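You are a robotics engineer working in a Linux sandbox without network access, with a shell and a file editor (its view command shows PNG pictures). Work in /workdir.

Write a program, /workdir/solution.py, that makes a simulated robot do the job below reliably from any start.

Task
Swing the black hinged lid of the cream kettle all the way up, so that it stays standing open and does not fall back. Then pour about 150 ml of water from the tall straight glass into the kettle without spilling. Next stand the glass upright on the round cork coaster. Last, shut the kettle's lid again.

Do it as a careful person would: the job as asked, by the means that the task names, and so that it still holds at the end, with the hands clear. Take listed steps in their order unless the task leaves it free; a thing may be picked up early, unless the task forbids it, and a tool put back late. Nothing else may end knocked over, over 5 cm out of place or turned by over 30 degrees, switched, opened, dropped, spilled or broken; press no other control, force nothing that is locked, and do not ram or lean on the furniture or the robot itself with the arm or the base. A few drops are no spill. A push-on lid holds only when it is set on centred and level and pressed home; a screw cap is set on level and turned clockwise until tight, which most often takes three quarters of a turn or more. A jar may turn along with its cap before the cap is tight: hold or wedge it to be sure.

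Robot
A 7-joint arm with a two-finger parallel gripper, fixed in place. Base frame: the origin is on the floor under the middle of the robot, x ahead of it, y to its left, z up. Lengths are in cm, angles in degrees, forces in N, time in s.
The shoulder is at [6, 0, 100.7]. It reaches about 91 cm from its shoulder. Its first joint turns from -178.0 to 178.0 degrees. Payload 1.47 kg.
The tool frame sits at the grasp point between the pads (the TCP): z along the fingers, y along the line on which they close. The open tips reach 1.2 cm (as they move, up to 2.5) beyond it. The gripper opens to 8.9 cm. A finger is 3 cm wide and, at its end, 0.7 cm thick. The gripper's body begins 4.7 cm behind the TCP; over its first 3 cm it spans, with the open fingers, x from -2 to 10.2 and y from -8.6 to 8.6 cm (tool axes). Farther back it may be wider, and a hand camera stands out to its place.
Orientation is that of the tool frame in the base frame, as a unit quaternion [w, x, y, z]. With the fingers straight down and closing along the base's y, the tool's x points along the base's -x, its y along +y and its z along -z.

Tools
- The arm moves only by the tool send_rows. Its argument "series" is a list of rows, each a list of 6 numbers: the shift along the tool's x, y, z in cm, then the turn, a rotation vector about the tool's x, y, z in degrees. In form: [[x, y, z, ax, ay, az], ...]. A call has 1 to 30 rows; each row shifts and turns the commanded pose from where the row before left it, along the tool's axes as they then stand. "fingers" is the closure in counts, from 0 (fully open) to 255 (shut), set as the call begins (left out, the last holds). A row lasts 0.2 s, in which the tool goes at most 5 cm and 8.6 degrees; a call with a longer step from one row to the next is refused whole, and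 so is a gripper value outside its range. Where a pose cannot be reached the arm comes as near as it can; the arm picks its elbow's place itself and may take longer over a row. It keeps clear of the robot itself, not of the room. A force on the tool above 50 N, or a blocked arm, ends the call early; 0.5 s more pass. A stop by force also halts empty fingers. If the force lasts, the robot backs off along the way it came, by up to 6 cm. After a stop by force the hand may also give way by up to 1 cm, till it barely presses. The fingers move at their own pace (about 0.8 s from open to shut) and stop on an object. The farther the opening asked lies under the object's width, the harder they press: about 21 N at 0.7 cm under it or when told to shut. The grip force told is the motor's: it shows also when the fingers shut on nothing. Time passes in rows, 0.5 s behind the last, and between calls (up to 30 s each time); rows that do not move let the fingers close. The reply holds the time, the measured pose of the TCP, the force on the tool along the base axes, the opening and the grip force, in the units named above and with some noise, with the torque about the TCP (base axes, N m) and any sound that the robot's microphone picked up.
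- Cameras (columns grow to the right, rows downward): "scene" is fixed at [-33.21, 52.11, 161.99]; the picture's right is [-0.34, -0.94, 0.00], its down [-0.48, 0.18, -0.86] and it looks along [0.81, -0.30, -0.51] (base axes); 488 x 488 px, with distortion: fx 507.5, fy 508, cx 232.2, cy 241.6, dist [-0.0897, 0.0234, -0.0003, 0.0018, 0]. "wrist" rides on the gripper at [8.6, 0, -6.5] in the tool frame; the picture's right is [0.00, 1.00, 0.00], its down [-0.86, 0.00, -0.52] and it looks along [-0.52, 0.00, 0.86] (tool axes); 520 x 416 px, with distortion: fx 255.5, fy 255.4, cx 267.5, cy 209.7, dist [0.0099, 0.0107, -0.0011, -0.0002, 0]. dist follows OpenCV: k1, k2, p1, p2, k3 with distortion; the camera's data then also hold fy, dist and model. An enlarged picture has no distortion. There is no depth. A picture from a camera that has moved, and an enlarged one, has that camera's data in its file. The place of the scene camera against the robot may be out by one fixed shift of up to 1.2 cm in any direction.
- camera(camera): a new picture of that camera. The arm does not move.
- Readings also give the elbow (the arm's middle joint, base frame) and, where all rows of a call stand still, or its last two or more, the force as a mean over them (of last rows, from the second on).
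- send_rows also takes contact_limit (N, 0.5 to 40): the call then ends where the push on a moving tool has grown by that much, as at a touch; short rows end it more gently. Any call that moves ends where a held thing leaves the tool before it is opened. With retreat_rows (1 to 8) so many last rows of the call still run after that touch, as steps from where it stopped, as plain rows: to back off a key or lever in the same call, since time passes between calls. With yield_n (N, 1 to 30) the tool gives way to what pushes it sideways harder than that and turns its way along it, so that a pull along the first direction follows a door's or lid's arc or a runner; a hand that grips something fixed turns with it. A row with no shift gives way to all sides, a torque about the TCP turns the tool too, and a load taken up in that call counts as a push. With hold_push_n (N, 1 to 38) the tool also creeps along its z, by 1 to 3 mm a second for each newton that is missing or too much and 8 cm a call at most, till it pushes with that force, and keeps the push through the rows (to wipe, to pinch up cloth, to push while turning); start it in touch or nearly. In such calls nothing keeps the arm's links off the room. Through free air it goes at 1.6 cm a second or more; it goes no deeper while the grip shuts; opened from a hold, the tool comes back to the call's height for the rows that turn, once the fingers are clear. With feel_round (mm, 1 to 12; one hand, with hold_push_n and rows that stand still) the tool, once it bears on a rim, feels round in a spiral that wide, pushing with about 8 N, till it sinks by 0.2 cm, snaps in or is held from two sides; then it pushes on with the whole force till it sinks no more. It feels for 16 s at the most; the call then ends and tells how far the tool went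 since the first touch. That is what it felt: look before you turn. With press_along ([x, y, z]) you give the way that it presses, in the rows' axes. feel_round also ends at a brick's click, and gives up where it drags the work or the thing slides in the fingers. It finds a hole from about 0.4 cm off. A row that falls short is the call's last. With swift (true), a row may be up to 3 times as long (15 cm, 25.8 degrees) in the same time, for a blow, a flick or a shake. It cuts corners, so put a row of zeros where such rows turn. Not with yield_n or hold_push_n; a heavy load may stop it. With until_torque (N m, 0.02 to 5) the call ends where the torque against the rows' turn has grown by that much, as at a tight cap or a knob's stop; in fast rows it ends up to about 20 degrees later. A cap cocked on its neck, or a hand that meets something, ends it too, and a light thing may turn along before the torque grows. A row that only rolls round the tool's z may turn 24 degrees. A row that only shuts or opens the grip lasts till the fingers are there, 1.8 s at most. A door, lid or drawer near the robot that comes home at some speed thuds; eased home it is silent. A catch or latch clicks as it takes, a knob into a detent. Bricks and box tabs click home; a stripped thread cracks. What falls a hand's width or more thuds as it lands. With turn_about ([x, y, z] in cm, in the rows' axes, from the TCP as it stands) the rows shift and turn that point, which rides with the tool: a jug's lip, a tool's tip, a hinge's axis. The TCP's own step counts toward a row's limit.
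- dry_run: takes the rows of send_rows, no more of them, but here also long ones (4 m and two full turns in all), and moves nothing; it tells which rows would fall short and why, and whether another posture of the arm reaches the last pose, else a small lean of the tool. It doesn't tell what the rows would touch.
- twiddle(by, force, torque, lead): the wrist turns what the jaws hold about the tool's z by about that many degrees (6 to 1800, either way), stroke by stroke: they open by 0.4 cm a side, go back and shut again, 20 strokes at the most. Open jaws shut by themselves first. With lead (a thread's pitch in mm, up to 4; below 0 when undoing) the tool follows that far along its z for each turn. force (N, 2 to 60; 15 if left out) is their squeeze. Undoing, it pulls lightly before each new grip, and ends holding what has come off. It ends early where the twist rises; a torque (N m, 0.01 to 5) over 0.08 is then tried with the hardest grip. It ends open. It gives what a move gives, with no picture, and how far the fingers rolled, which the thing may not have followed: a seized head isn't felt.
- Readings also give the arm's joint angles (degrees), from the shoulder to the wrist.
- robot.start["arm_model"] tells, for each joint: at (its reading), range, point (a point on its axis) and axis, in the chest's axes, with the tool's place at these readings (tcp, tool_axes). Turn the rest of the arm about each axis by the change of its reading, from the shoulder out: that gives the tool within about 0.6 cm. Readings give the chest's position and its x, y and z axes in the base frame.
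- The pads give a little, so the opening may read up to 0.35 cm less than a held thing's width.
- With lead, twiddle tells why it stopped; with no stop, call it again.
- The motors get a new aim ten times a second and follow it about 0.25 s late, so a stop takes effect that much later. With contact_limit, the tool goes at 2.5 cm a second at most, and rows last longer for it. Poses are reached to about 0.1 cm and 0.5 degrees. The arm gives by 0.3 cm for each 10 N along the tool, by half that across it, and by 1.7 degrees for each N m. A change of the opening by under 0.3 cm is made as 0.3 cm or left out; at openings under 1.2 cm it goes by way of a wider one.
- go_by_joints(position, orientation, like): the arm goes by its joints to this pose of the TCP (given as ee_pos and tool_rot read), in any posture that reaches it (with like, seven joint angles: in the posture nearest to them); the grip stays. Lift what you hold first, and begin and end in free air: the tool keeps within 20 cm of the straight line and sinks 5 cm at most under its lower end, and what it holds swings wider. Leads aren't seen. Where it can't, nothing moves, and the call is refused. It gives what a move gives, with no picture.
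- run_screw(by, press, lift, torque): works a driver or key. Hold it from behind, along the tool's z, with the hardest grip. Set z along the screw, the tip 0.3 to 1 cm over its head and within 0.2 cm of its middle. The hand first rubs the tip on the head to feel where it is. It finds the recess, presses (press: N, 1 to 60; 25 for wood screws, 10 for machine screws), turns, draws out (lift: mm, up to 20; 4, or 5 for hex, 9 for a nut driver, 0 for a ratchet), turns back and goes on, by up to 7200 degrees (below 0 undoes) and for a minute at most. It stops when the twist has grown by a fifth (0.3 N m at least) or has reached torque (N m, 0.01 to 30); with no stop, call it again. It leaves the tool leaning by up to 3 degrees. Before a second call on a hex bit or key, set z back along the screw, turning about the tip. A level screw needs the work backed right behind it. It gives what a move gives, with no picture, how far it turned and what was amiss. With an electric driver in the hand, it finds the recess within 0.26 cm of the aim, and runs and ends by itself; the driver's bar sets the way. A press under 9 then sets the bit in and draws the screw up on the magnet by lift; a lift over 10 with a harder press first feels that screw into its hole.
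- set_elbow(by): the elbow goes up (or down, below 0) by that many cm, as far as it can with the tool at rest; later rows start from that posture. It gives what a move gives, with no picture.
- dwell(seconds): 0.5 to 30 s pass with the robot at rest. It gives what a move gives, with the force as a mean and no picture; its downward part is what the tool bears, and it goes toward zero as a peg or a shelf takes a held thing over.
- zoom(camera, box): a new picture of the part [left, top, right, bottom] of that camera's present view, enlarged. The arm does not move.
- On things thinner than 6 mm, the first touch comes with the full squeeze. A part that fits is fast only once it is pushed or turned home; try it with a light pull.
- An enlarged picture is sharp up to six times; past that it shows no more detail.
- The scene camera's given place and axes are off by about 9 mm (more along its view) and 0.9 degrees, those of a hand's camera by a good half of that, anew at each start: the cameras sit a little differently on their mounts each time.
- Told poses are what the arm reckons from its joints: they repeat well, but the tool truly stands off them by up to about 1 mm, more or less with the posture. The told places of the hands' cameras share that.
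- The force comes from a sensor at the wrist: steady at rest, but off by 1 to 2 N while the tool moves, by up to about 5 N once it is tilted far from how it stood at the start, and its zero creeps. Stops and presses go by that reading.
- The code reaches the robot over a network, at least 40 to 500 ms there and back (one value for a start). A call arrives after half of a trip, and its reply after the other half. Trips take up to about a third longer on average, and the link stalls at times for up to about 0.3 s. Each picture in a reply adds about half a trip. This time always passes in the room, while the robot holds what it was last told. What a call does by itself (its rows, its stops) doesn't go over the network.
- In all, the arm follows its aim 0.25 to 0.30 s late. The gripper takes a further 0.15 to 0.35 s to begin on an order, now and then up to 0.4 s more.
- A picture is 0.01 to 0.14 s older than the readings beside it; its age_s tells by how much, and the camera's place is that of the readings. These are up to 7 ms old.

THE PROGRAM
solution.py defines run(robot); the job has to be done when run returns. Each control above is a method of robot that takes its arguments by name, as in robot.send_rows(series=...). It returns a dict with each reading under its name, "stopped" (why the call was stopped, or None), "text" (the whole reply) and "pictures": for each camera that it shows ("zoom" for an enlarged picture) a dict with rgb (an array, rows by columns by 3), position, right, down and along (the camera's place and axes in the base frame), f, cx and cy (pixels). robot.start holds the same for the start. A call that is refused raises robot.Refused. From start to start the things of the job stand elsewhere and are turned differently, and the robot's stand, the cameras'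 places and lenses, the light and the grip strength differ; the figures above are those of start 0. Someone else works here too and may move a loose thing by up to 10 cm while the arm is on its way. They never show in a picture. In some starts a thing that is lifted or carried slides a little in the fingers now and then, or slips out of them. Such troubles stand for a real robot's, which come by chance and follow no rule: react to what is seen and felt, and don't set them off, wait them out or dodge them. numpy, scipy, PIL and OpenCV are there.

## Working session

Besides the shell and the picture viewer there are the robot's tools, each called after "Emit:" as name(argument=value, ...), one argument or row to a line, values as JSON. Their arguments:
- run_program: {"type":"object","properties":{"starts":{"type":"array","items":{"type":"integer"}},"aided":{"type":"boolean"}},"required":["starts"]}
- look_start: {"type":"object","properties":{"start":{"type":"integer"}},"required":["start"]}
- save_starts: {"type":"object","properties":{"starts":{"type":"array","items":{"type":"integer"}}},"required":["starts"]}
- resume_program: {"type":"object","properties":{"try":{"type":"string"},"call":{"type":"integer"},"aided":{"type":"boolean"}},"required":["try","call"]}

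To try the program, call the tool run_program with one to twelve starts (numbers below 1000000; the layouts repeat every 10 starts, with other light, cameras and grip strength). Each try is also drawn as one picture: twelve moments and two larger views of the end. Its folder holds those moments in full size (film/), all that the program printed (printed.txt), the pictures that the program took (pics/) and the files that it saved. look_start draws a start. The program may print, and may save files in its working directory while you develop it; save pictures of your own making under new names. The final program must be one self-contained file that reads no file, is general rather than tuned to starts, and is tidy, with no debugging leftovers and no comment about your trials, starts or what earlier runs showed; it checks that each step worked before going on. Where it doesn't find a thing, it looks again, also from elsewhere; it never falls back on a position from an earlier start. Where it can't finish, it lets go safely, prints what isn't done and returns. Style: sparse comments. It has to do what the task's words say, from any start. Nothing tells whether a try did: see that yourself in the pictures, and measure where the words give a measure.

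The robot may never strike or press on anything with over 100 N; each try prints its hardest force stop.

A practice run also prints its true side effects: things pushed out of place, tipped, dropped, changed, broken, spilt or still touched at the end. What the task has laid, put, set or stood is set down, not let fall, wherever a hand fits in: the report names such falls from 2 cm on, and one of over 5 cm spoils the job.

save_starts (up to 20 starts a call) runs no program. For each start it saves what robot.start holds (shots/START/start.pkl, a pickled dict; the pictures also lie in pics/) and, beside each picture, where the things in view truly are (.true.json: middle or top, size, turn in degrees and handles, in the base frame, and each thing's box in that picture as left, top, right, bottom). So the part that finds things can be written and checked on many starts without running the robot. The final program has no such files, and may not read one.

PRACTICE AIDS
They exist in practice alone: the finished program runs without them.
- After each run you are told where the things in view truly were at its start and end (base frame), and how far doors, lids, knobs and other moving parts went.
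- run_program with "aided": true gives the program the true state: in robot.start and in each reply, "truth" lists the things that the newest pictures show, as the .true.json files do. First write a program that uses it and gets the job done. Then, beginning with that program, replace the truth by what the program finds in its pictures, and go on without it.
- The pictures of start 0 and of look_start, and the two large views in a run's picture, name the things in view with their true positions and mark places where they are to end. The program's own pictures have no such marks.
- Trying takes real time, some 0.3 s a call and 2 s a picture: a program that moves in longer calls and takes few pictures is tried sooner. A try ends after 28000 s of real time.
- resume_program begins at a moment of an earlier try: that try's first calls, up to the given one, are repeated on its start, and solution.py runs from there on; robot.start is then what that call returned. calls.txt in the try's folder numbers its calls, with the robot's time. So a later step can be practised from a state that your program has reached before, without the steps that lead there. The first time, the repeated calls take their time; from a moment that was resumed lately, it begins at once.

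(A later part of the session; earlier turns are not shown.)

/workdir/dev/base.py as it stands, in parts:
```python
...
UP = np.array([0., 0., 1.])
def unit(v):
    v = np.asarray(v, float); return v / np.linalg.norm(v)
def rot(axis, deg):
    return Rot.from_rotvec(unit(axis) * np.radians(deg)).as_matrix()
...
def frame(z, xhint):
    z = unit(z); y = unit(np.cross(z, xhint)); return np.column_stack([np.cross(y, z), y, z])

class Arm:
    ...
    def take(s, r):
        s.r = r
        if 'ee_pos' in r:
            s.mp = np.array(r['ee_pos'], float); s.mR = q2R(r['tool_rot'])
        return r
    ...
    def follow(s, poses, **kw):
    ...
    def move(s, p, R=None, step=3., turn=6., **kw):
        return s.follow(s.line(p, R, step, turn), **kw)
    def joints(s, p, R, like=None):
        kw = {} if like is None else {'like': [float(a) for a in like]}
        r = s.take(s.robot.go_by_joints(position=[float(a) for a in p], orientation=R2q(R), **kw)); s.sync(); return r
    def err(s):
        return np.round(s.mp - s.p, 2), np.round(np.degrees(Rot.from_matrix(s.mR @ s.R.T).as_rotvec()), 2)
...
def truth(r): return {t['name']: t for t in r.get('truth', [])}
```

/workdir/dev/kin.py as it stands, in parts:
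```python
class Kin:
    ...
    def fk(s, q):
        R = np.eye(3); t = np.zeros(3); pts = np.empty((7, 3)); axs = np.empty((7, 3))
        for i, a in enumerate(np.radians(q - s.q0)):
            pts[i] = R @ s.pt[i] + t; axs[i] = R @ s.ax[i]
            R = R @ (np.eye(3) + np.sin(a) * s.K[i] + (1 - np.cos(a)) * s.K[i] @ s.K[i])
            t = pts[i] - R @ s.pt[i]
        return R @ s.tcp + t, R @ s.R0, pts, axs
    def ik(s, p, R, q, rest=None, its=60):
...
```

```bash
cd /workdir; cat >> dev/base.py <<'EOF'
def hdir(az): return np.array([np.cos(np.radians(az)), np.sin(np.radians(az)), 0.])
def azof(v): return float(np.degrees(np.arctan2(v[1], v[0])))
def aim(az, pitch):
    return frame(hdir(az) * np.cos(np.radians(pitch)) - UP * np.sin(np.radians(pitch)), hdir(az) * np.sin(np.radians(pitch)) + UP * np.cos(np.radians(pitch)))
def brief(r):
    return ' '.join(f"{k}={r[k]}" for k in r if k not in ('text', 'pictures', 'truth', 'chest position', 'chest axes', 'arm_model', 'tool_rot') and r[k] is not None)
EOF
cat > dev/e2.py <<'EOF'
def run(robot):
    A = Arm(robot); T = truth(robot.start); K = Kin(robot.start)
    lid = T['kettle lid']; c = np.array(lid['centre']); ex = unit(np.array(lid['pivot']) - c); ey = np.cross(UP, ex)
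    az = azof(ey); S = np.array([6, 0, 0.])
    def go(p, R):
        a = azof(p - R[:, 2] * 25 - S); seed = np.array([a, 10, 0, 100, 0, 0, 0.])
        q = K.ik(p, R, seed, seed); print('want', np.round(q))
        r = A.joints(p, R, q); print(brief(r))
    go(c - ey * 30 + UP * 20, aim(az, 30)); robot.camera(camera='wrist')
    r = A.move(c - ey * 8 + UP * 8, aim(az, 30)); print(brief(r)); robot.camera(camera='wrist')
    r = robot.zoom(camera='wrist', box=[130, 80, 400, 296])
    r = A.move(c - ey * 14 + UP * 4, aim(az, 0)); print(brief(r)); robot.camera(camera='wrist')
    r = A.move(c - ey * 14 - UP * 2.5, aim(az, -15)); print(brief(r)); robot.camera(camera='wrist')
    r = robot.zoom(camera='wrist', box=[180, 100, 360, 244])
    r = robot.camera(camera='scene')
    r = robot.zoom(camera='scene', box=[100, 130, 340, 370])
    r = robot.zoom(camera='scene', box=[120, 290, 220, 390])
    r = robot.zoom(camera='scene', box=[70, 190, 170, 290])
    r = A.move(c - ey * 14 + UP * 8, aim(az, 15), fingers=255); print(brief(r)); robot.camera(camera='wrist')
    r = robot.zoom(camera='scene', box=[100, 130, 300, 330])
    for f in (200, 150, 100, 50, 0):
        r = robot.send_rows(series=[[0]*6]*4, fingers=f); print(f, r['width'])
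EOF
cat dev/base.py dev/kin.py dev/e2.py > solution.py
cat > dev/mont.py <<'EOF'
import sys, glob
from PIL import Image, ImageDraw
out=sys.argv[1]; cols=int(sys.argv[2]); sc=float(sys.argv[3]); fs=sys.argv[4:]
ims=[Image.open(f).convert('RGB') for f in fs]
ims=[i.resize((int(i.width*sc),int(i.height*sc)),Image.LANCZOS) for i in ims]
W=max(i.width for i in ims);H=max(i.height for i in ims)
M=Image.new('RGB',(W*cols,H*((len(ims)+cols-1)//cols)))
for k,(i,f) in enumerate(zip(ims,fs)):
    M.paste(i,((k%cols)*W,(k//cols)*H)); ImageDraw.Draw(M).text(((k%cols)*W+3,(k//cols)*H+3),f.split('/')[-1][:-4],fill=(0,0,255))
M.save(out)
EOF
```

```text
(no output)
```

Emit:
run_program(
  starts=[0],
  aided=true,
)

```text
start 0: the program crashed; ended at 0 s after 1 calls; force stops 0; side effects: none; picture: runs/003_start0/film.png
truly, at the start (base frame, cm): kettle lid middle [54.0, 44.8, 112.5], turned to -0.0 degrees (shut 0.0, open 82.0); tall glass middle [36.7, 38.4, 98.5], turned 17.0 degrees; kettle middle [56.0, 42.8, 102.4], turned -45.0 degrees; coaster top [22.8, 31.3, 91.6], turned 143.0 degrees
truly, at the end (base frame, cm): kettle lid middle [54.0, 44.8, 112.5], turned to -0.0 degrees (shut 0.0, open 82.0); tall glass middle [36.7, 38.4, 98.5], turned 17.0 degrees; kettle middle [56.0, 42.8, 102.4], turned -45.0 degrees; coaster top [22.8, 31.3, 91.6], turned 143.0 degrees
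truly, parts that move: kettle lid turns from 0 (shut) to 82 (open) degrees: -0 at the start, -0 to -0 on the way, -0 at the end
want [ 43. -54.  -1. 130.   2.  45.  -3.]
Traceback (most recent call last):
  File "solution.py", line 96, in run
    go(c - ey * 30 + UP * 20, aim(az, 30)); robot.camera(camera='wrist')
    ~~^^^^^^^^^^^^^^^^^^^^^^^^^^^^^^^^^^^^
  File "solution.py", line 95, in go
    r = A.joints(p, R, q); print(brief(r))
  File "solution.py", line 43, in joints
    r = s.take(s.robot.go_by_joints(position=[float(a) for a in p], orientation=R2q(R), **kw)); s.sync(); return r
               ~~~~~~~~~~~~~~~~~~~~^^^^^^^^^^^^^^^^^^^^^^^^^^^^^^^^^^^^^^^^^^^^^^^^^^^^^^^^^^
Refused: it found no way there; nothing moved
```

```bash
cd /workdir; python3 - <<'EOF'
s=open('dev/e2.py').read()
s=s.replace("""        r = A.joints(p, R, q); print(brief(r))
    go(c - ey * 30 + UP * 20, aim(az, 30)); robot.camera(camera='wrist')
""","""        try:
            r = A.joints(p, R, q); print(brief(r)); return True
        except robot.Refused as e: print('refused', e)
    def goq(q):
        q = np.array(q, float); p, R = K.fk(q)[:2]; print('wantq', q, np.round(p))
        try:
            r = A.joints(p, R, q); print(brief(r)); return True
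        except robot.Refused as e: print('refused', e)
    goq([45, -10, 0, 80, 0, 60, 0]) or goq([45, -10, 0, 70, 0, 100, 0]) or goq([60, -10, 0, 63, 0, 128, 0]) or goq([85, -10, 0, 63, 0, 128, -90])
    goq([45, -10, 0, 80, 0, 60, 0])
    go(c - ey * 22 + UP * 20, aim(az, 30)); robot.camera(camera='wrist')
""")
open('dev/e2.py','w').write(s)
EOF
cat dev/base.py dev/kin.py dev/e2.py > solution.py
```

```text
(no output)
```

Emit:
run_program(
  starts=[0],
  aided=true,
)

```text
start 0: the program ran to its end; ended at 31 s after 25 calls; force stops 0; side effects: none; picture: runs/004_start0/film.png
truly, at the start (base frame, cm): kettle lid middle [54.0, 44.8, 112.5], turned to -0.0 degrees (shut 0.0, open 82.0); tall glass middle [36.7, 38.4, 98.5], turned 17.0 degrees; kettle middle [56.0, 42.8, 102.4], turned -45.0 degrees; coaster top [22.8, 31.3, 91.6], turned 143.0 degrees
truly, at the end (base frame, cm): kettle lid middle [54.0, 44.8, 112.5], turned to -0.0 degrees (shut 0.0, open 82.0); tall glass middle [36.7, 38.4, 98.5], turned 17.0 degrees; kettle middle [56.0, 42.8, 102.4], turned -45.0 degrees; coaster top [22.8, 31.3, 91.6], turned 143.0 degrees; kettle switch middle [50.8, 34.2, 94.8], turned to 0.0 degrees (shut 0.0, open 14.0); used goblet middle [56.1, 21.4, 99.5], turned -135.0 degrees; kettle base middle [53.7, 45.0, 92.1], turned -45.0 degrees; kettle base plug middle [59.2, 66.3, 110.0], turned -45.0 degrees; sponge middle [44.4, 11.9, 92.6]; coaster middle [22.8, 31.3, 91.3], turned 143.0 degrees; kettle base cord middle [58.3, 62.0, 95.6]; top sink unit drawer middle [45.6, 28.8, 77.9], slid to 0.0 (shut 0.0, open 47.5)
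truly, parts that move: kettle lid turns from 0 (shut) to 82 (open) degrees: -0 at the start, -0 to -0 on the way, -0 at the end; kettle switch turns from 0 (shut) to 14 (open) degrees: 0 at the start, 0 to 0 on the way, 0 at the end; top sink unit drawer slides from 0 (shut) to 475 (open) mm: 0 at the start, 0 to 0 on the way, 0 at the end
wantq [ 45. -10.   0.  80.   0.  60.   0.] [ 44.  38. 139.]
refused it found no way there; nothing moved
wantq [ 45. -10.   0.  70.   0. 100.   0.] [ 35.  29. 134.]
t=3.6 ee_pos=[35.32, 29.29, 133.71] wrist_force=[-0.1, -0.1, -0.3] wrist_torque=[0.03, -0.02, 0.0] width=8.89 grasp_force=0.0 joint angles=[43.6, -9.9, 1.2, 69.9, 0.1, 100.1, -0.1] elbow=[6.0, 0.22, 130.49]
wantq [ 45. -10.   0.  80.   0.  60.   0.] [ 44.  38. 139.]
t=5.5 ee_pos=[43.71, 37.76, 139.44] wrist_force=[-0.3, -0.2, 0.0] wrist_torque=[0.03, -0.02, -0.03] width=8.89 grasp_force=0.1 joint angles=[42.9, -10.1, 1.8, 80.0, 0.7, 60.0, -0.4] elbow=[5.89, 0.19, 130.51]
want [ 44. -40.  -1. 123.   2.  37.  -3.]
t=7.3 ee_pos=[38.27, 29.38, 132.49] wrist_force=[-0.2, 0.0, -0.1] wrist_torque=[0.03, -0.02, -0.03] width=8.89 grasp_force=0.1 joint angles=[42.7, -39.6, -0.8, 122.9, 3.0, 36.8, -4.1] elbow=[-4.72, -10.02, 126.61]
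t=10.0 ee_pos=[48.29, 39.24, 120.56] wrist_force=[0.0, -0.2, 0.0] wrist_torque=[0.05, -0.01, 0.0] width=8.89 grasp_force=0.1 joint angles=[43.4, -14.7, -0.3, 124.1, 4.6, 10.6, -4.9] elbow=[4.29, -1.61, 130.4] joints allow a turn about the tool's z of=[220.0, -220.0]
t=12.7 ee_pos=[44.0, 35.03, 116.49] wrist_force=[-0.2, 0.1, -0.7] wrist_torque=[0.09, -0.06, -0.06] width=8.89 grasp_force=0.1 joint angles=[60.6, -12.6, -17.3, 152.2, -0.2, -49.6, -3.6] elbow=[6.59, -2.12, 130.4] joints allow a turn about the tool's z of=[300.0, -180.0]
t=14.6 ee_pos=[43.95, 35.01, 110.1] wrist_force=[-0.3, 0.1, -0.3] wrist_torque=[0.06, 0.01, -0.06] width=8.89 grasp_force=0.0 joint angles=[58.9, 16.8, -18.7, 148.5, -1.4, -89.4, 6.1] elbow=[14.29, 10.48, 127.31] joints allow a turn about the tool's z of=[180.0, -290.0]
t=19.2 ee_pos=[43.95, 35.02, 120.51] wrist_force=[-0.4, -0.4, 0.0] wrist_torque=[0.04, -0.02, -0.04] width=0.0 grasp_force=14.2 joint angles=[50.2, -25.6, -4.4, 144.4, 10.9, -14.3, -11.9] elbow=[1.22, -6.39, 129.39] joints allow a turn about the tool's z of=[260.0, -250.0]
200 1.89
150 3.67
100 5.39
50 7.21
0 8.89
```

```bash
cd /workdir; ls runs/004_start0/pics/*.png; python3 dev/mont.py pics/a.png 4 1 $(ls runs/004_start0/pics/*.png | tail -n +3)
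```

```text
runs/004_start0/pics/000_scene.png
runs/004_start0/pics/000_wrist.png
runs/004_start0/pics/006_wrist.png
runs/004_start0/pics/008_wrist.png
runs/004_start0/pics/009_zoom.png
runs/004_start0/pics/012_wrist.png
runs/004_start0/pics/014_wrist.png
runs/004_start0/pics/015_zoom.png
runs/004_start0/pics/016_scene.png
runs/004_start0/pics/017_zoom.png
runs/004_start0/pics/018_zoom.png
runs/004_start0/pics/019_zoom.png
runs/004_start0/pics/021_wrist.png
runs/004_start0/pics/022_zoom.png
```

View /workdir/pics/a.png

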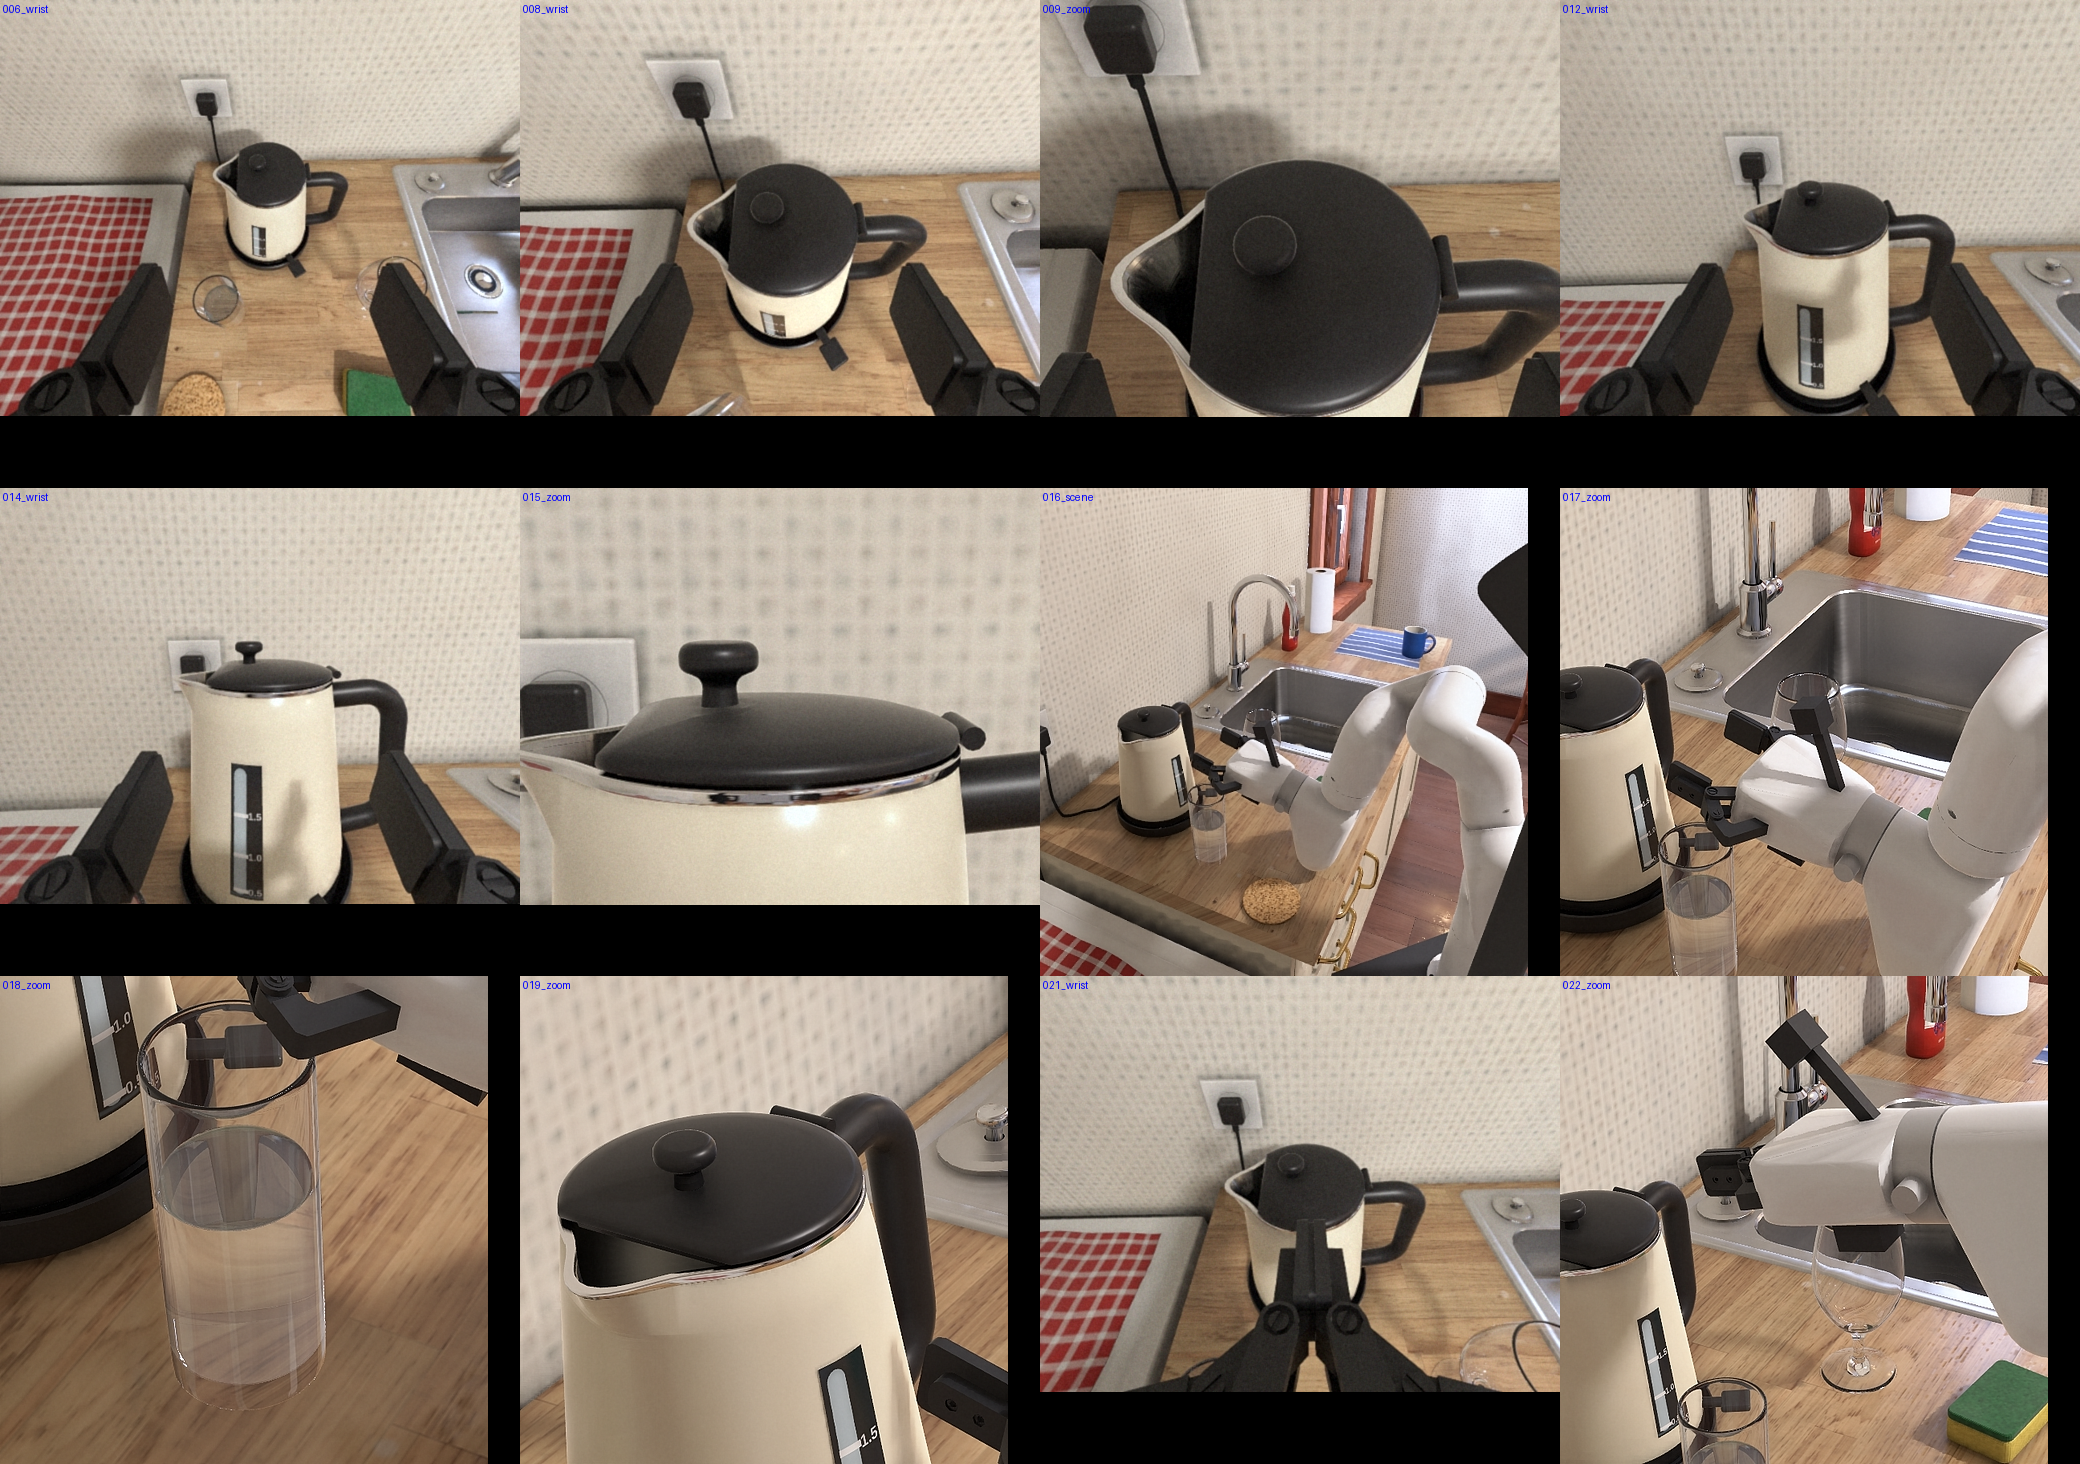

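```bash
cd /workdir
cat > dev/e3.py <<'EOF'
def run(robot):
    A = Arm(robot); T = truth(robot.start); K = Kin(robot.start)
    lid = T['kettle lid']; c = np.array(lid['centre']); ex = unit(np.array(lid['pivot']) - c); ey = np.cross(UP, ex)
    az = azof(ey); S = np.array([6, 0, 0.]); piv = np.array(lid['pivot']); knob = np.array(lid['handles'][0])
    def goq(q, d=0):
        q = np.array(q, float); p, R = K.fk(q)[:2]
        try: A.joints(p, R, q)
        except robot.Refused as e:
            print('split', d)
            if d > 3: raise
            goq((q + A.r['joint angles']) / 2, d + 1); goq(q, d + 1)
    def go(p, R):
        a = azof(p - R[:, 2] * 25 - S); seed = np.array([a, 10, 0, 100, 0, 0, 0.])
        goq(K.ik(p, R, seed, seed))
    def cnt(w): return int(round(np.interp(w, [0, 1.89, 3.67, 5.39, 7.21, 8.89], [255, 200, 150, 100, 50, 0])))
    def still(n=3, **kw): return A.take(robot.send_rows(series=[[0] * 6] * n, **kw))
    def tz(box=None):
        r = robot.camera(camera='scene'); t = truth(r)
        print('   truth', {k: {a: b for a, b in v.items() if a not in ('box', 'name', 'size', 'moves', 'shut_open', 'axis', 'handles')} for k, v in t.items() if k in ('kettle lid', 'tall glass', 'kettle')})
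        if box: robot.zoom(camera='scene', box=box)
        return t
    goq([azof(c - S), -10, 0, 70, 0, 100, 0]); robot.camera(camera='wrist')
    R = aim(az, 45); corner = R @ np.array([-1.5, 0, 2.45])
    p = knob - UP * 1.0 - corner
    go(p + UP * 6 - ey * 4, R); robot.camera(camera='wrist')
    print(brief(A.move(p + UP * 2, R, fingers=cnt(4))))
    print(brief(A.move(p, R, step=.5, contact_limit=5)))
    print(brief(still(5, fingers=255))); robot.camera(camera='wrist'); tz([60, 170, 200, 310])
    a0 = 0
    for a1 in (20, 40, 60, 78, 81, 83):
        r = A.follow([(piv + rot(ey, a) @ (p - piv), rot(ey, a) @ R) for a in np.linspace(a0, a1, 6)[1:]]); a0 = a1
        r = still(); print(a1, brief(r), A.err()); tz()
    tz([60, 150, 220, 310])
    print(brief(still(4, fingers=cnt(3.6)))); tz()
    print(brief(A.move(A.p + ex * 4 - ey * 3, step=1))); tz([60, 150, 220, 310]); robot.camera(camera='wrist')
    A.move(A.p + UP * 5 - ey * 8, fingers=0)
    go(c - ey * 14 + UP * 16, aim(az, 35)); robot.camera(camera='wrist'); tz()
    g = np.array(T['tall glass']['centre']); g[2] = 91
    ga = az - 40; Rg = aim(ga, 15); pg = g + UP * 9.0
    go(pg - hdir(ga) * 8 + UP * 14, Rg); robot.camera(camera='wrist')
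    print(brief(A.move(pg - hdir(ga) * 8, Rg))); robot.camera(camera='wrist')
    print(brief(A.move(pg, Rg, step=1, contact_limit=4))); robot.camera(camera='wrist')
    print('empty', brief(robot.dwell(seconds=3)))
    print(brief(still(5, fingers=255))); robot.camera(camera='wrist'); tz([100, 250, 300, 450])
    print(brief(A.move(pg + UP * 3, step=.5))); print('full', brief(robot.dwell(seconds=3))); robot.camera(camera='wrist'); tz()
EOF
cat dev/base.py dev/kin.py dev/e3.py > solution.py
```

```text
(no output)
```

Emit:
run_program(
  starts=[0],
  aided=true,
)

```text
start 0: the program ran to its end; ended at 73 s after 55 calls; force stops 0; side effects: highball is still touched; picture: runs/005_start0/film.png
truly, at the start (base frame, cm): kettle lid middle [54.0, 44.8, 112.5], turned to -0.0 degrees (shut 0.0, open 82.0); tall glass middle [36.7, 38.4, 98.5], turned 17.0 degrees; kettle middle [56.0, 42.8, 102.4], turned -45.0 degrees; coaster top [22.8, 31.3, 91.6], turned 143.0 degrees
truly, at the end (base frame, cm): kettle lid middle [57.5, 41.2, 118.2], turned to 82.0 degrees (shut 0.0, open 82.0); tall glass middle [36.8, 38.3, 101.5], turned 17.0 degrees; kettle middle [55.9, 42.7, 102.4], turned -45.0 degrees; coaster middle [22.8, 31.3, 91.3], turned 143.0 degrees; kettle base middle [53.7, 45.0, 92.1], turned -45.0 degrees; used goblet middle [56.1, 21.4, 99.5], turned -135.0 degrees; top sink unit drawer middle [45.6, 28.8, 77.9], slid to 0.0 (shut 0.0, open 47.5); sponge middle [44.4, 11.9, 92.6]; kettle base cord middle [58.3, 62.0, 95.6]; kettle base plug middle [59.2, 66.3, 110.0], turned -45.0 degrees; second sink unit drawer middle [45.6, 28.8, 63.6], slid to 0.0 (shut 0.0, open 47.5)
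truly, parts that move: kettle lid turns from 0 (shut) to 82 (open) degrees: -0 at the start, -0 to 82 on the way, 82 at the end; kettle switch turns from 0 (shut) to 14 (open) degrees: 0 at the start, 0 to 0 on the way, 0 at the end; top sink unit drawer slides from 0 (shut) to 475 (open) mm: 0 at the start, 0 to 0 on the way, 0 at the end; tap spout turns from 0 (shut) to 60 (open) degrees: 0 at the start, 0 to 0 on the way, 0 at the end; second sink unit drawer slides from 0 (shut) to 475 (open) mm: 0 at the start, 0 to 0 on the way, 0 at the end
.2]}}
   truth {'kettle lid': {'centre': [57.5, 41.2, 118.2], 'pivot': [58.1, 40.5, 112.5], 'now': 82.0}, 'tall glass': {'centre': [36.7, 38.4, 98.5], 'yaw': 17.0, 'tilt': 0, 'foot_top_z': [91.0, 106.0]}, 'kettle': {'centre': [55.9, 42.7, 102.4], 'yaw': -45.0, 'tilt': 0, 'foot_top_z': [92.6, 112.2]}}
t=53.7 ee_pos=[28.72, 37.86, 99.98] wrist_force=[-0.3, -0.1, -0.4] wrist_torque=[0.04, -0.08, 0.0] width=8.89 grasp_force=0.0 joint angles=[58.5, -9.0, 29.0, 143.4, -81.1, 71.3, 133.2] elbow=[3.8, 1.3, 130.38] joints allow a turn about the tool's z of=[40.0, -300.0]
t=58.2 ee_pos=[36.67, 38.36, 100.0] wrist_force=[-0.1, -0.3, -0.1] wrist_torque=[0.04, -0.03, 0.04] width=8.89 grasp_force=0.1 joint angles=[51.5, -5.2, 22.4, 140.1, -92.2, 63.7, 133.2] elbow=[5.79, 3.01, 130.3] joints allow a turn about the tool's z of=[40.0, -300.0]
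empty t=62.4 ee_pos=[36.67, 38.36, 100.0] wrist_force=[-0.3, -0.2, -0.4] mean force=[-0.18, -0.12, -0.24] wrist_torque=[0.04, -0.07, 0.0] width=8.89 grasp_force=0.0 joint angles=[51.5, -5.2, 22.4, 140.1, -92.2, 63.6, 133.2] elbow=[5.82, 2.9, 130.3]
t=64.8 ee_pos=[36.67, 38.4, 100.02] wrist_force=[-0.4, 0.5, -0.2] mean force=[-0.15, 0.29, -0.23] wrist_torque=[-0.01, -0.05, 0.0] width=6.23 grasp_force=21.0 joint angles=[51.5, -5.2, 22.4, 140.0, -92.2, 63.7, 133.1] elbow=[5.81, 3.01, 130.32] joints allow a turn about the tool's z of=[40.0, -300.0]
   truth {'kettle lid': {'centre': [57.5, 41.2, 118.2], 'pivot': [58.1, 40.5, 112.5], 'now': 82.0}, 'tall glass': {'centre': [36.7, 38.3, 98.5], 'yaw': 17.0, 'tilt': 0, 'foot_top_z': [91.0, 106.0]}, 'kettle': {'centre': [55.9, 42.7, 102.4], 'yaw': -45.0, 'tilt': 0, 'foot_top_z': [92.6, 112.2]}}
t=68.2 ee_pos=[36.77, 38.4, 102.99] wrist_force=[-0.1, -0.1, -5.1] wrist_torque=[0.04, -0.06, 0.0] width=6.23 grasp_force=20.5 joint angles=[51.2, -9.1, 21.9, 139.2, -89.7, 61.9, 128.6] elbow=[4.6, 1.4, 130.4] joints allow a turn about the tool's z of=[40.0, -300.0]
full t=71.9 ee_pos=[36.75, 38.41, 102.96] wrist_force=[-0.4, -0.1, -5.2] mean force=[-0.22, -0.08, -5.28] wrist_torque=[0.04, -0.07, -0.01] width=6.23 grasp_force=20.8 joint angles=[51.2, -9.0, 22.0, 139.2, -89.7, 62.0, 128.7] elbow=[4.6, 1.4, 130.4]
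   truth {'kettle lid': {'centre': [57.5, 41.2, 118.2], 'pivot': [58.1, 40.5, 112.5], 'now': 82.0}, 'tall glass': {'centre': [36.8, 38.3, 101.5], 'yaw': 17.0, 'tilt': 0, 'foot_top_z': [93.9, 109.0]}, 'kettle': {'centre': [55.9, 42.7, 102.4], 'yaw': -45.0, 'tilt': 0, 'foot_top_z': [92.6, 112.2]}}
```

```bash
cd /workdir; head -32 runs/005_start0/printed.txt | sed -e "s/joints allow.*z of=//; s/elbow=[^]]*]//; s/'tall glass'.*'kettle'/K/; s/'tilt.*//" | cut -c1-330; python3 dev/mont.py pics/a.png 4 0.9 $(ls runs/005_start0/pics/*.png | tail -n +3 | grep -v scene)
```

```text
t=8.2 ee_pos=[52.33, 45.46, 118.63] wrist_force=[-0.2, 0.1, -0.3] wrist_torque=[0.02, -0.03, -0.03] width=4.03 grasp_force=0.1 joint angles=[43.3, 3.5, 1.3, 97.3, -0.6, 34.3, 0.7]  [170.0, -170.0]
t=9.9 ee_pos=[52.34, 45.48, 116.69] wrist_force=[-0.1, 0.0, 0.0] wrist_torque=[0.01, -0.01, -0.02] width=4.03 grasp_force=0.0 joint angles=[43.2, 3.5, 1.4, 100.5, -0.7, 31.2, 0.8]  [170.0, -170.0]
t=12.3 ee_pos=[52.31, 45.5, 116.7] wrist_force=[-0.7, 0.5, 0.1] mean force=[-0.43, 0.27, 0.07] wrist_torque=[0.03, -0.02, -0.01] width=2.42 grasp_force=21.3 joint angles=[43.2, 3.5, 1.4, 100.5, -0.7, 31.2, 0.8]  [170.0, -170.0]
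   truth {'kettle lid': {'centre': [54.0, 44.8, 112.5], 'pivot': [58.1, 40.6, 112.5], 'now': 0.0}, K: {'centre': [56.0, 42.8, 102.4], 'yaw': -45.0, 
20 t=16.9 ee_pos=[53.59, 44.15, 118.94] wrist_force=[0.4, 1.4, -1.2] mean force=[0.45, 1.52, -0.94] wrist_torque=[0.1, 0.03, -0.04] width=2.42 grasp_force=20.7 joint angles=[37.6, 4.2, 1.2, 96.0, 30.0, 38.1, -13.9]  [190.0, -160.0] (array([-0.02,  0.04,  0.03]), array([-0.01,  0.19, -0.  ]))
   truth {'kettle lid': {'centre': [54.2, 44.5, 114.4], 'pivot': [58.1, 40.6, 112.5], 'now': 19.7}, K: {'centre': [56.0, 42.7, 102.4], 'yaw': -45.0, 
40 t=20.6 ee_pos=[55.35, 42.38, 120.46] wrist_force=[-0.2, 0.0, -2.9] mean force=[0.04, 0.14, -2.47] wrist_torque=[0.09, 0.04, -0.05] width=2.42 grasp_force=21.0 joint angles=[31.3, 6.7, -0.3, 91.8, 53.2, 49.0, -20.8]  [190.0, -150.0] (array([-0.03,  0.09,  0.01]), array([-0.17,  0.08, -0.02]))
   truth {'kettle lid': {'centre': [54.9, 43.8, 116.2], 'pivot': [58.1, 40.6, 112.5], 'now': 39.5}, K: {'centre': [56.0, 42.7, 102.4], 'yaw': -45.0, 
60 t=24.3 ee_pos=[57.4, 40.29, 121.04] wrist_force=[2.0, 1.3, -2.2] mean force=[1.93, 1.31, -2.11] wrist_torque=[0.06, -0.12, -0.09] width=2.42 grasp_force=20.7 joint angles=[24.6, 10.4, -1.5, 90.2, 72.2, 60.3, -22.7]  [190.0, -150.0] (array([-0.01,  0.08,  0.  ]), array([-0.21, -0.01, -0.1 ]))
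   truth {'kettle lid': {'centre': [56.0, 42.7, 117.5], 'pivot': [58.1, 40.6, 112.5], 'now': 59.4}, K: {'centre': [55.9, 42.7, 102.4], 'yaw': -45.0, 
78 t=28.0 ee_pos=[59.24, 38.39, 120.66] wrist_force=[1.0, 1.3, -4.1] mean force=[1.16, 1.4, -3.98] wrist_torque=[-0.03, -0.05, -0.12] width=2.42 grasp_force=20.9 joint angles=[19.0, 14.4, -1.5, 91.1, 86.8, 69.5, -21.7]  [190.0, -150.0] (array([-0.02,  0.07, -0.02]), array([-0.13,  0.22, -0.23]))
   truth {'kettle lid': {'centre': [57.2, 41.5, 118.1], 'pivot': [58.0, 40.6, 112.5], 'now': 77.5}, K: {'centre': [55.9, 42.7, 102.4], 'yaw': -45.0, 
81 t=31.7 ee_pos=[59.56, 38.04, 120.5] wrist_force=[-1.0, 1.2, -5.5] mean force=[-0.9, 1.24, -5.52] wrist_torque=[-0.08, 0.06, -0.13] width=2.42 grasp_force=21.4 joint angles=[18.1, 15.1, -1.4, 91.5, 89.1, 70.9, -21.4]  [190.0, -150.0] (array([ 0.  ,  0.03, -0.04]), array([-0.23,  0.31, -0.31]))
   truth {'kettle lid': {'centre': [57.4, 41.3, 118.2], 'pivot': [58.0, 40.6, 112.5], 'now': 80.5}, K: {'centre': [55.9, 42.7, 102.4], 'yaw': -45.0, 
83 t=35.4 ee_pos=[59.72, 37.84, 120.43] wrist_force=[-1.7, 1.7, -5.0] mean force=[-1.91, 1.7, -5.14] wrist_torque=[-0.18, -0.07, -0.09] width=2.42 grasp_force=21.1 joint angles=[17.7, 15.4, -1.4, 91.7, 90.2, 71.7, -21.3]  [190.0, -150.0] (array([-0.03,  0.03, -0.01]), array([-0.6 , -0.04, -0.39]))
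   truth {'kettle lid': {'centre': [57.5, 41.1, 118.2], 'pivot': [58.1, 40.5, 112.5], 'now': 82.0}, K: {'centre': [55.9, 42.7, 102.4], 'yaw': -45.0, 
   truth {'kettle lid': {'centre': [57.5, 41.1, 118.2], 'pivot': [58.1, 40.5, 112.5], 'now': 82.0}, K: {'centre': [55.9, 42.7, 102.4], 'yaw': -45.0, 
t=39.3 ee_pos=[59.71, 37.86, 120.42] wrist_force=[-0.6, 0.0, -0.3] mean force=[-0.72, 0.23, -0.95] wrist_torque=[0.06, 0.01, -0.11] width=3.57 grasp_force=0.1 joint angles=[17.7, 15.5, -1.3, 91.6, 90.2, 71.7, -21.2]  [190.0, -150.0]
   truth {'kettle lid': {'centre': [57.5, 41.2, 118.2], 'pivot': [58.1, 40.5, 112.5], 'now': 82.0}, K: {'centre': [55.9, 42.7, 102.4], 'yaw': -45.0, 
t=41.6 ee_pos=[60.38, 32.83, 120.57] wrist_force=[-0.5, 0.1, -0.2] wrist_torque=[0.04, 0.01, -0.09] width=3.57 grasp_force=0.1 joint angles=[13.2, 14.5, -3.4, 93.1, 89.5, 78.2, -21.7]  [190.0, -150.0]
   truth {'kettle lid': {'centre': [57.5, 41.2, 118.2], 'pivot': [58.1, 40.5, 112.5], 'now': 82.0}, K: {'centre': [55.9, 42.7, 102.4], 'yaw': -45.0, 
   truth {'kettle lid': {'centre': [57.5, 41.2, 118.2], 'pivot': [58.1, 40.5, 112.5], 'now': 82.0}, K: {'centre': [55.9, 42.7, 102.4], 'yaw': -45.0, 
t=53.7 ee_pos=[28.72, 37.86, 99.98] wrist_force=[-0.3, -0.1, -0.4] wrist_torque=[0.04, -0.08, 0.0] width=8.89 grasp_force=0.0 joint angles=[58.5, -9.0, 29.0, 143.4, -81.1, 71.3, 133.2]  [40.0, -300.0]
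t=58.2 ee_pos=[36.67, 38.36, 100.0] wrist_force=[-0.1, -0.3, -0.1] wrist_torque=[0.04, -0.03, 0.04] width=8.89 grasp_force=0.1 joint angles=[51.5, -5.2, 22.4, 140.1, -92.2, 63.7, 133.2]  [40.0, -300.0]
empty t=62.4 ee_pos=[36.67, 38.36, 100.0] wrist_force=[-0.3, -0.2, -0.4] mean force=[-0.18, -0.12, -0.24] wrist_torque=[0.04, -0.07, 0.0] width=8.89 grasp_force=0.0 joint angles=[51.5, -5.2, 22.4, 140.1, -92.2, 63.6, 133.2] 
t=64.8 ee_pos=[36.67, 38.4, 100.02] wrist_force=[-0.4, 0.5, -0.2] mean force=[-0.15, 0.29, -0.23] wrist_torque=[-0.01, -0.05, 0.0] width=6.23 grasp_force=21.0 joint angles=[51.5, -5.2, 22.4, 140.0, -92.2, 63.7, 133.1]  [40.0, -300.0]
   truth {'kettle lid': {'centre': [57.5, 41.2, 118.2], 'pivot': [58.1, 40.5, 112.5], 'now': 82.0}, K: {'centre': [55.9, 42.7, 102.4], 'yaw': -45.0, 
t=68.2 ee_pos=[36.77, 38.4, 102.99] wrist_force=[-0.1, -0.1, -5.1] wrist_torque=[0.04, -0.06, 0.0] width=6.23 grasp_force=20.5 joint angles=[51.2, -9.1, 21.9, 139.2, -89.7, 61.9, 128.6]  [40.0, -300.0]
full t=71.9 ee_pos=[36.75, 38.41, 102.96] wrist_force=[-0.4, -0.1, -5.2] mean force=[-0.22, -0.08, -5.28] wrist_torque=[0.04, -0.07, -0.01] width=6.23 grasp_force=20.8 joint angles=[51.2, -9.0, 22.0, 139.2, -89.7, 62.0, 128.7] 
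   truth {'kettle lid': {'centre': [57.5, 41.2, 118.2], 'pivot': [58.1, 40.5, 112.5], 'now': 82.0}, K: {'centre': [55.9, 42.7, 102.4], 'yaw': -45.0, 
```

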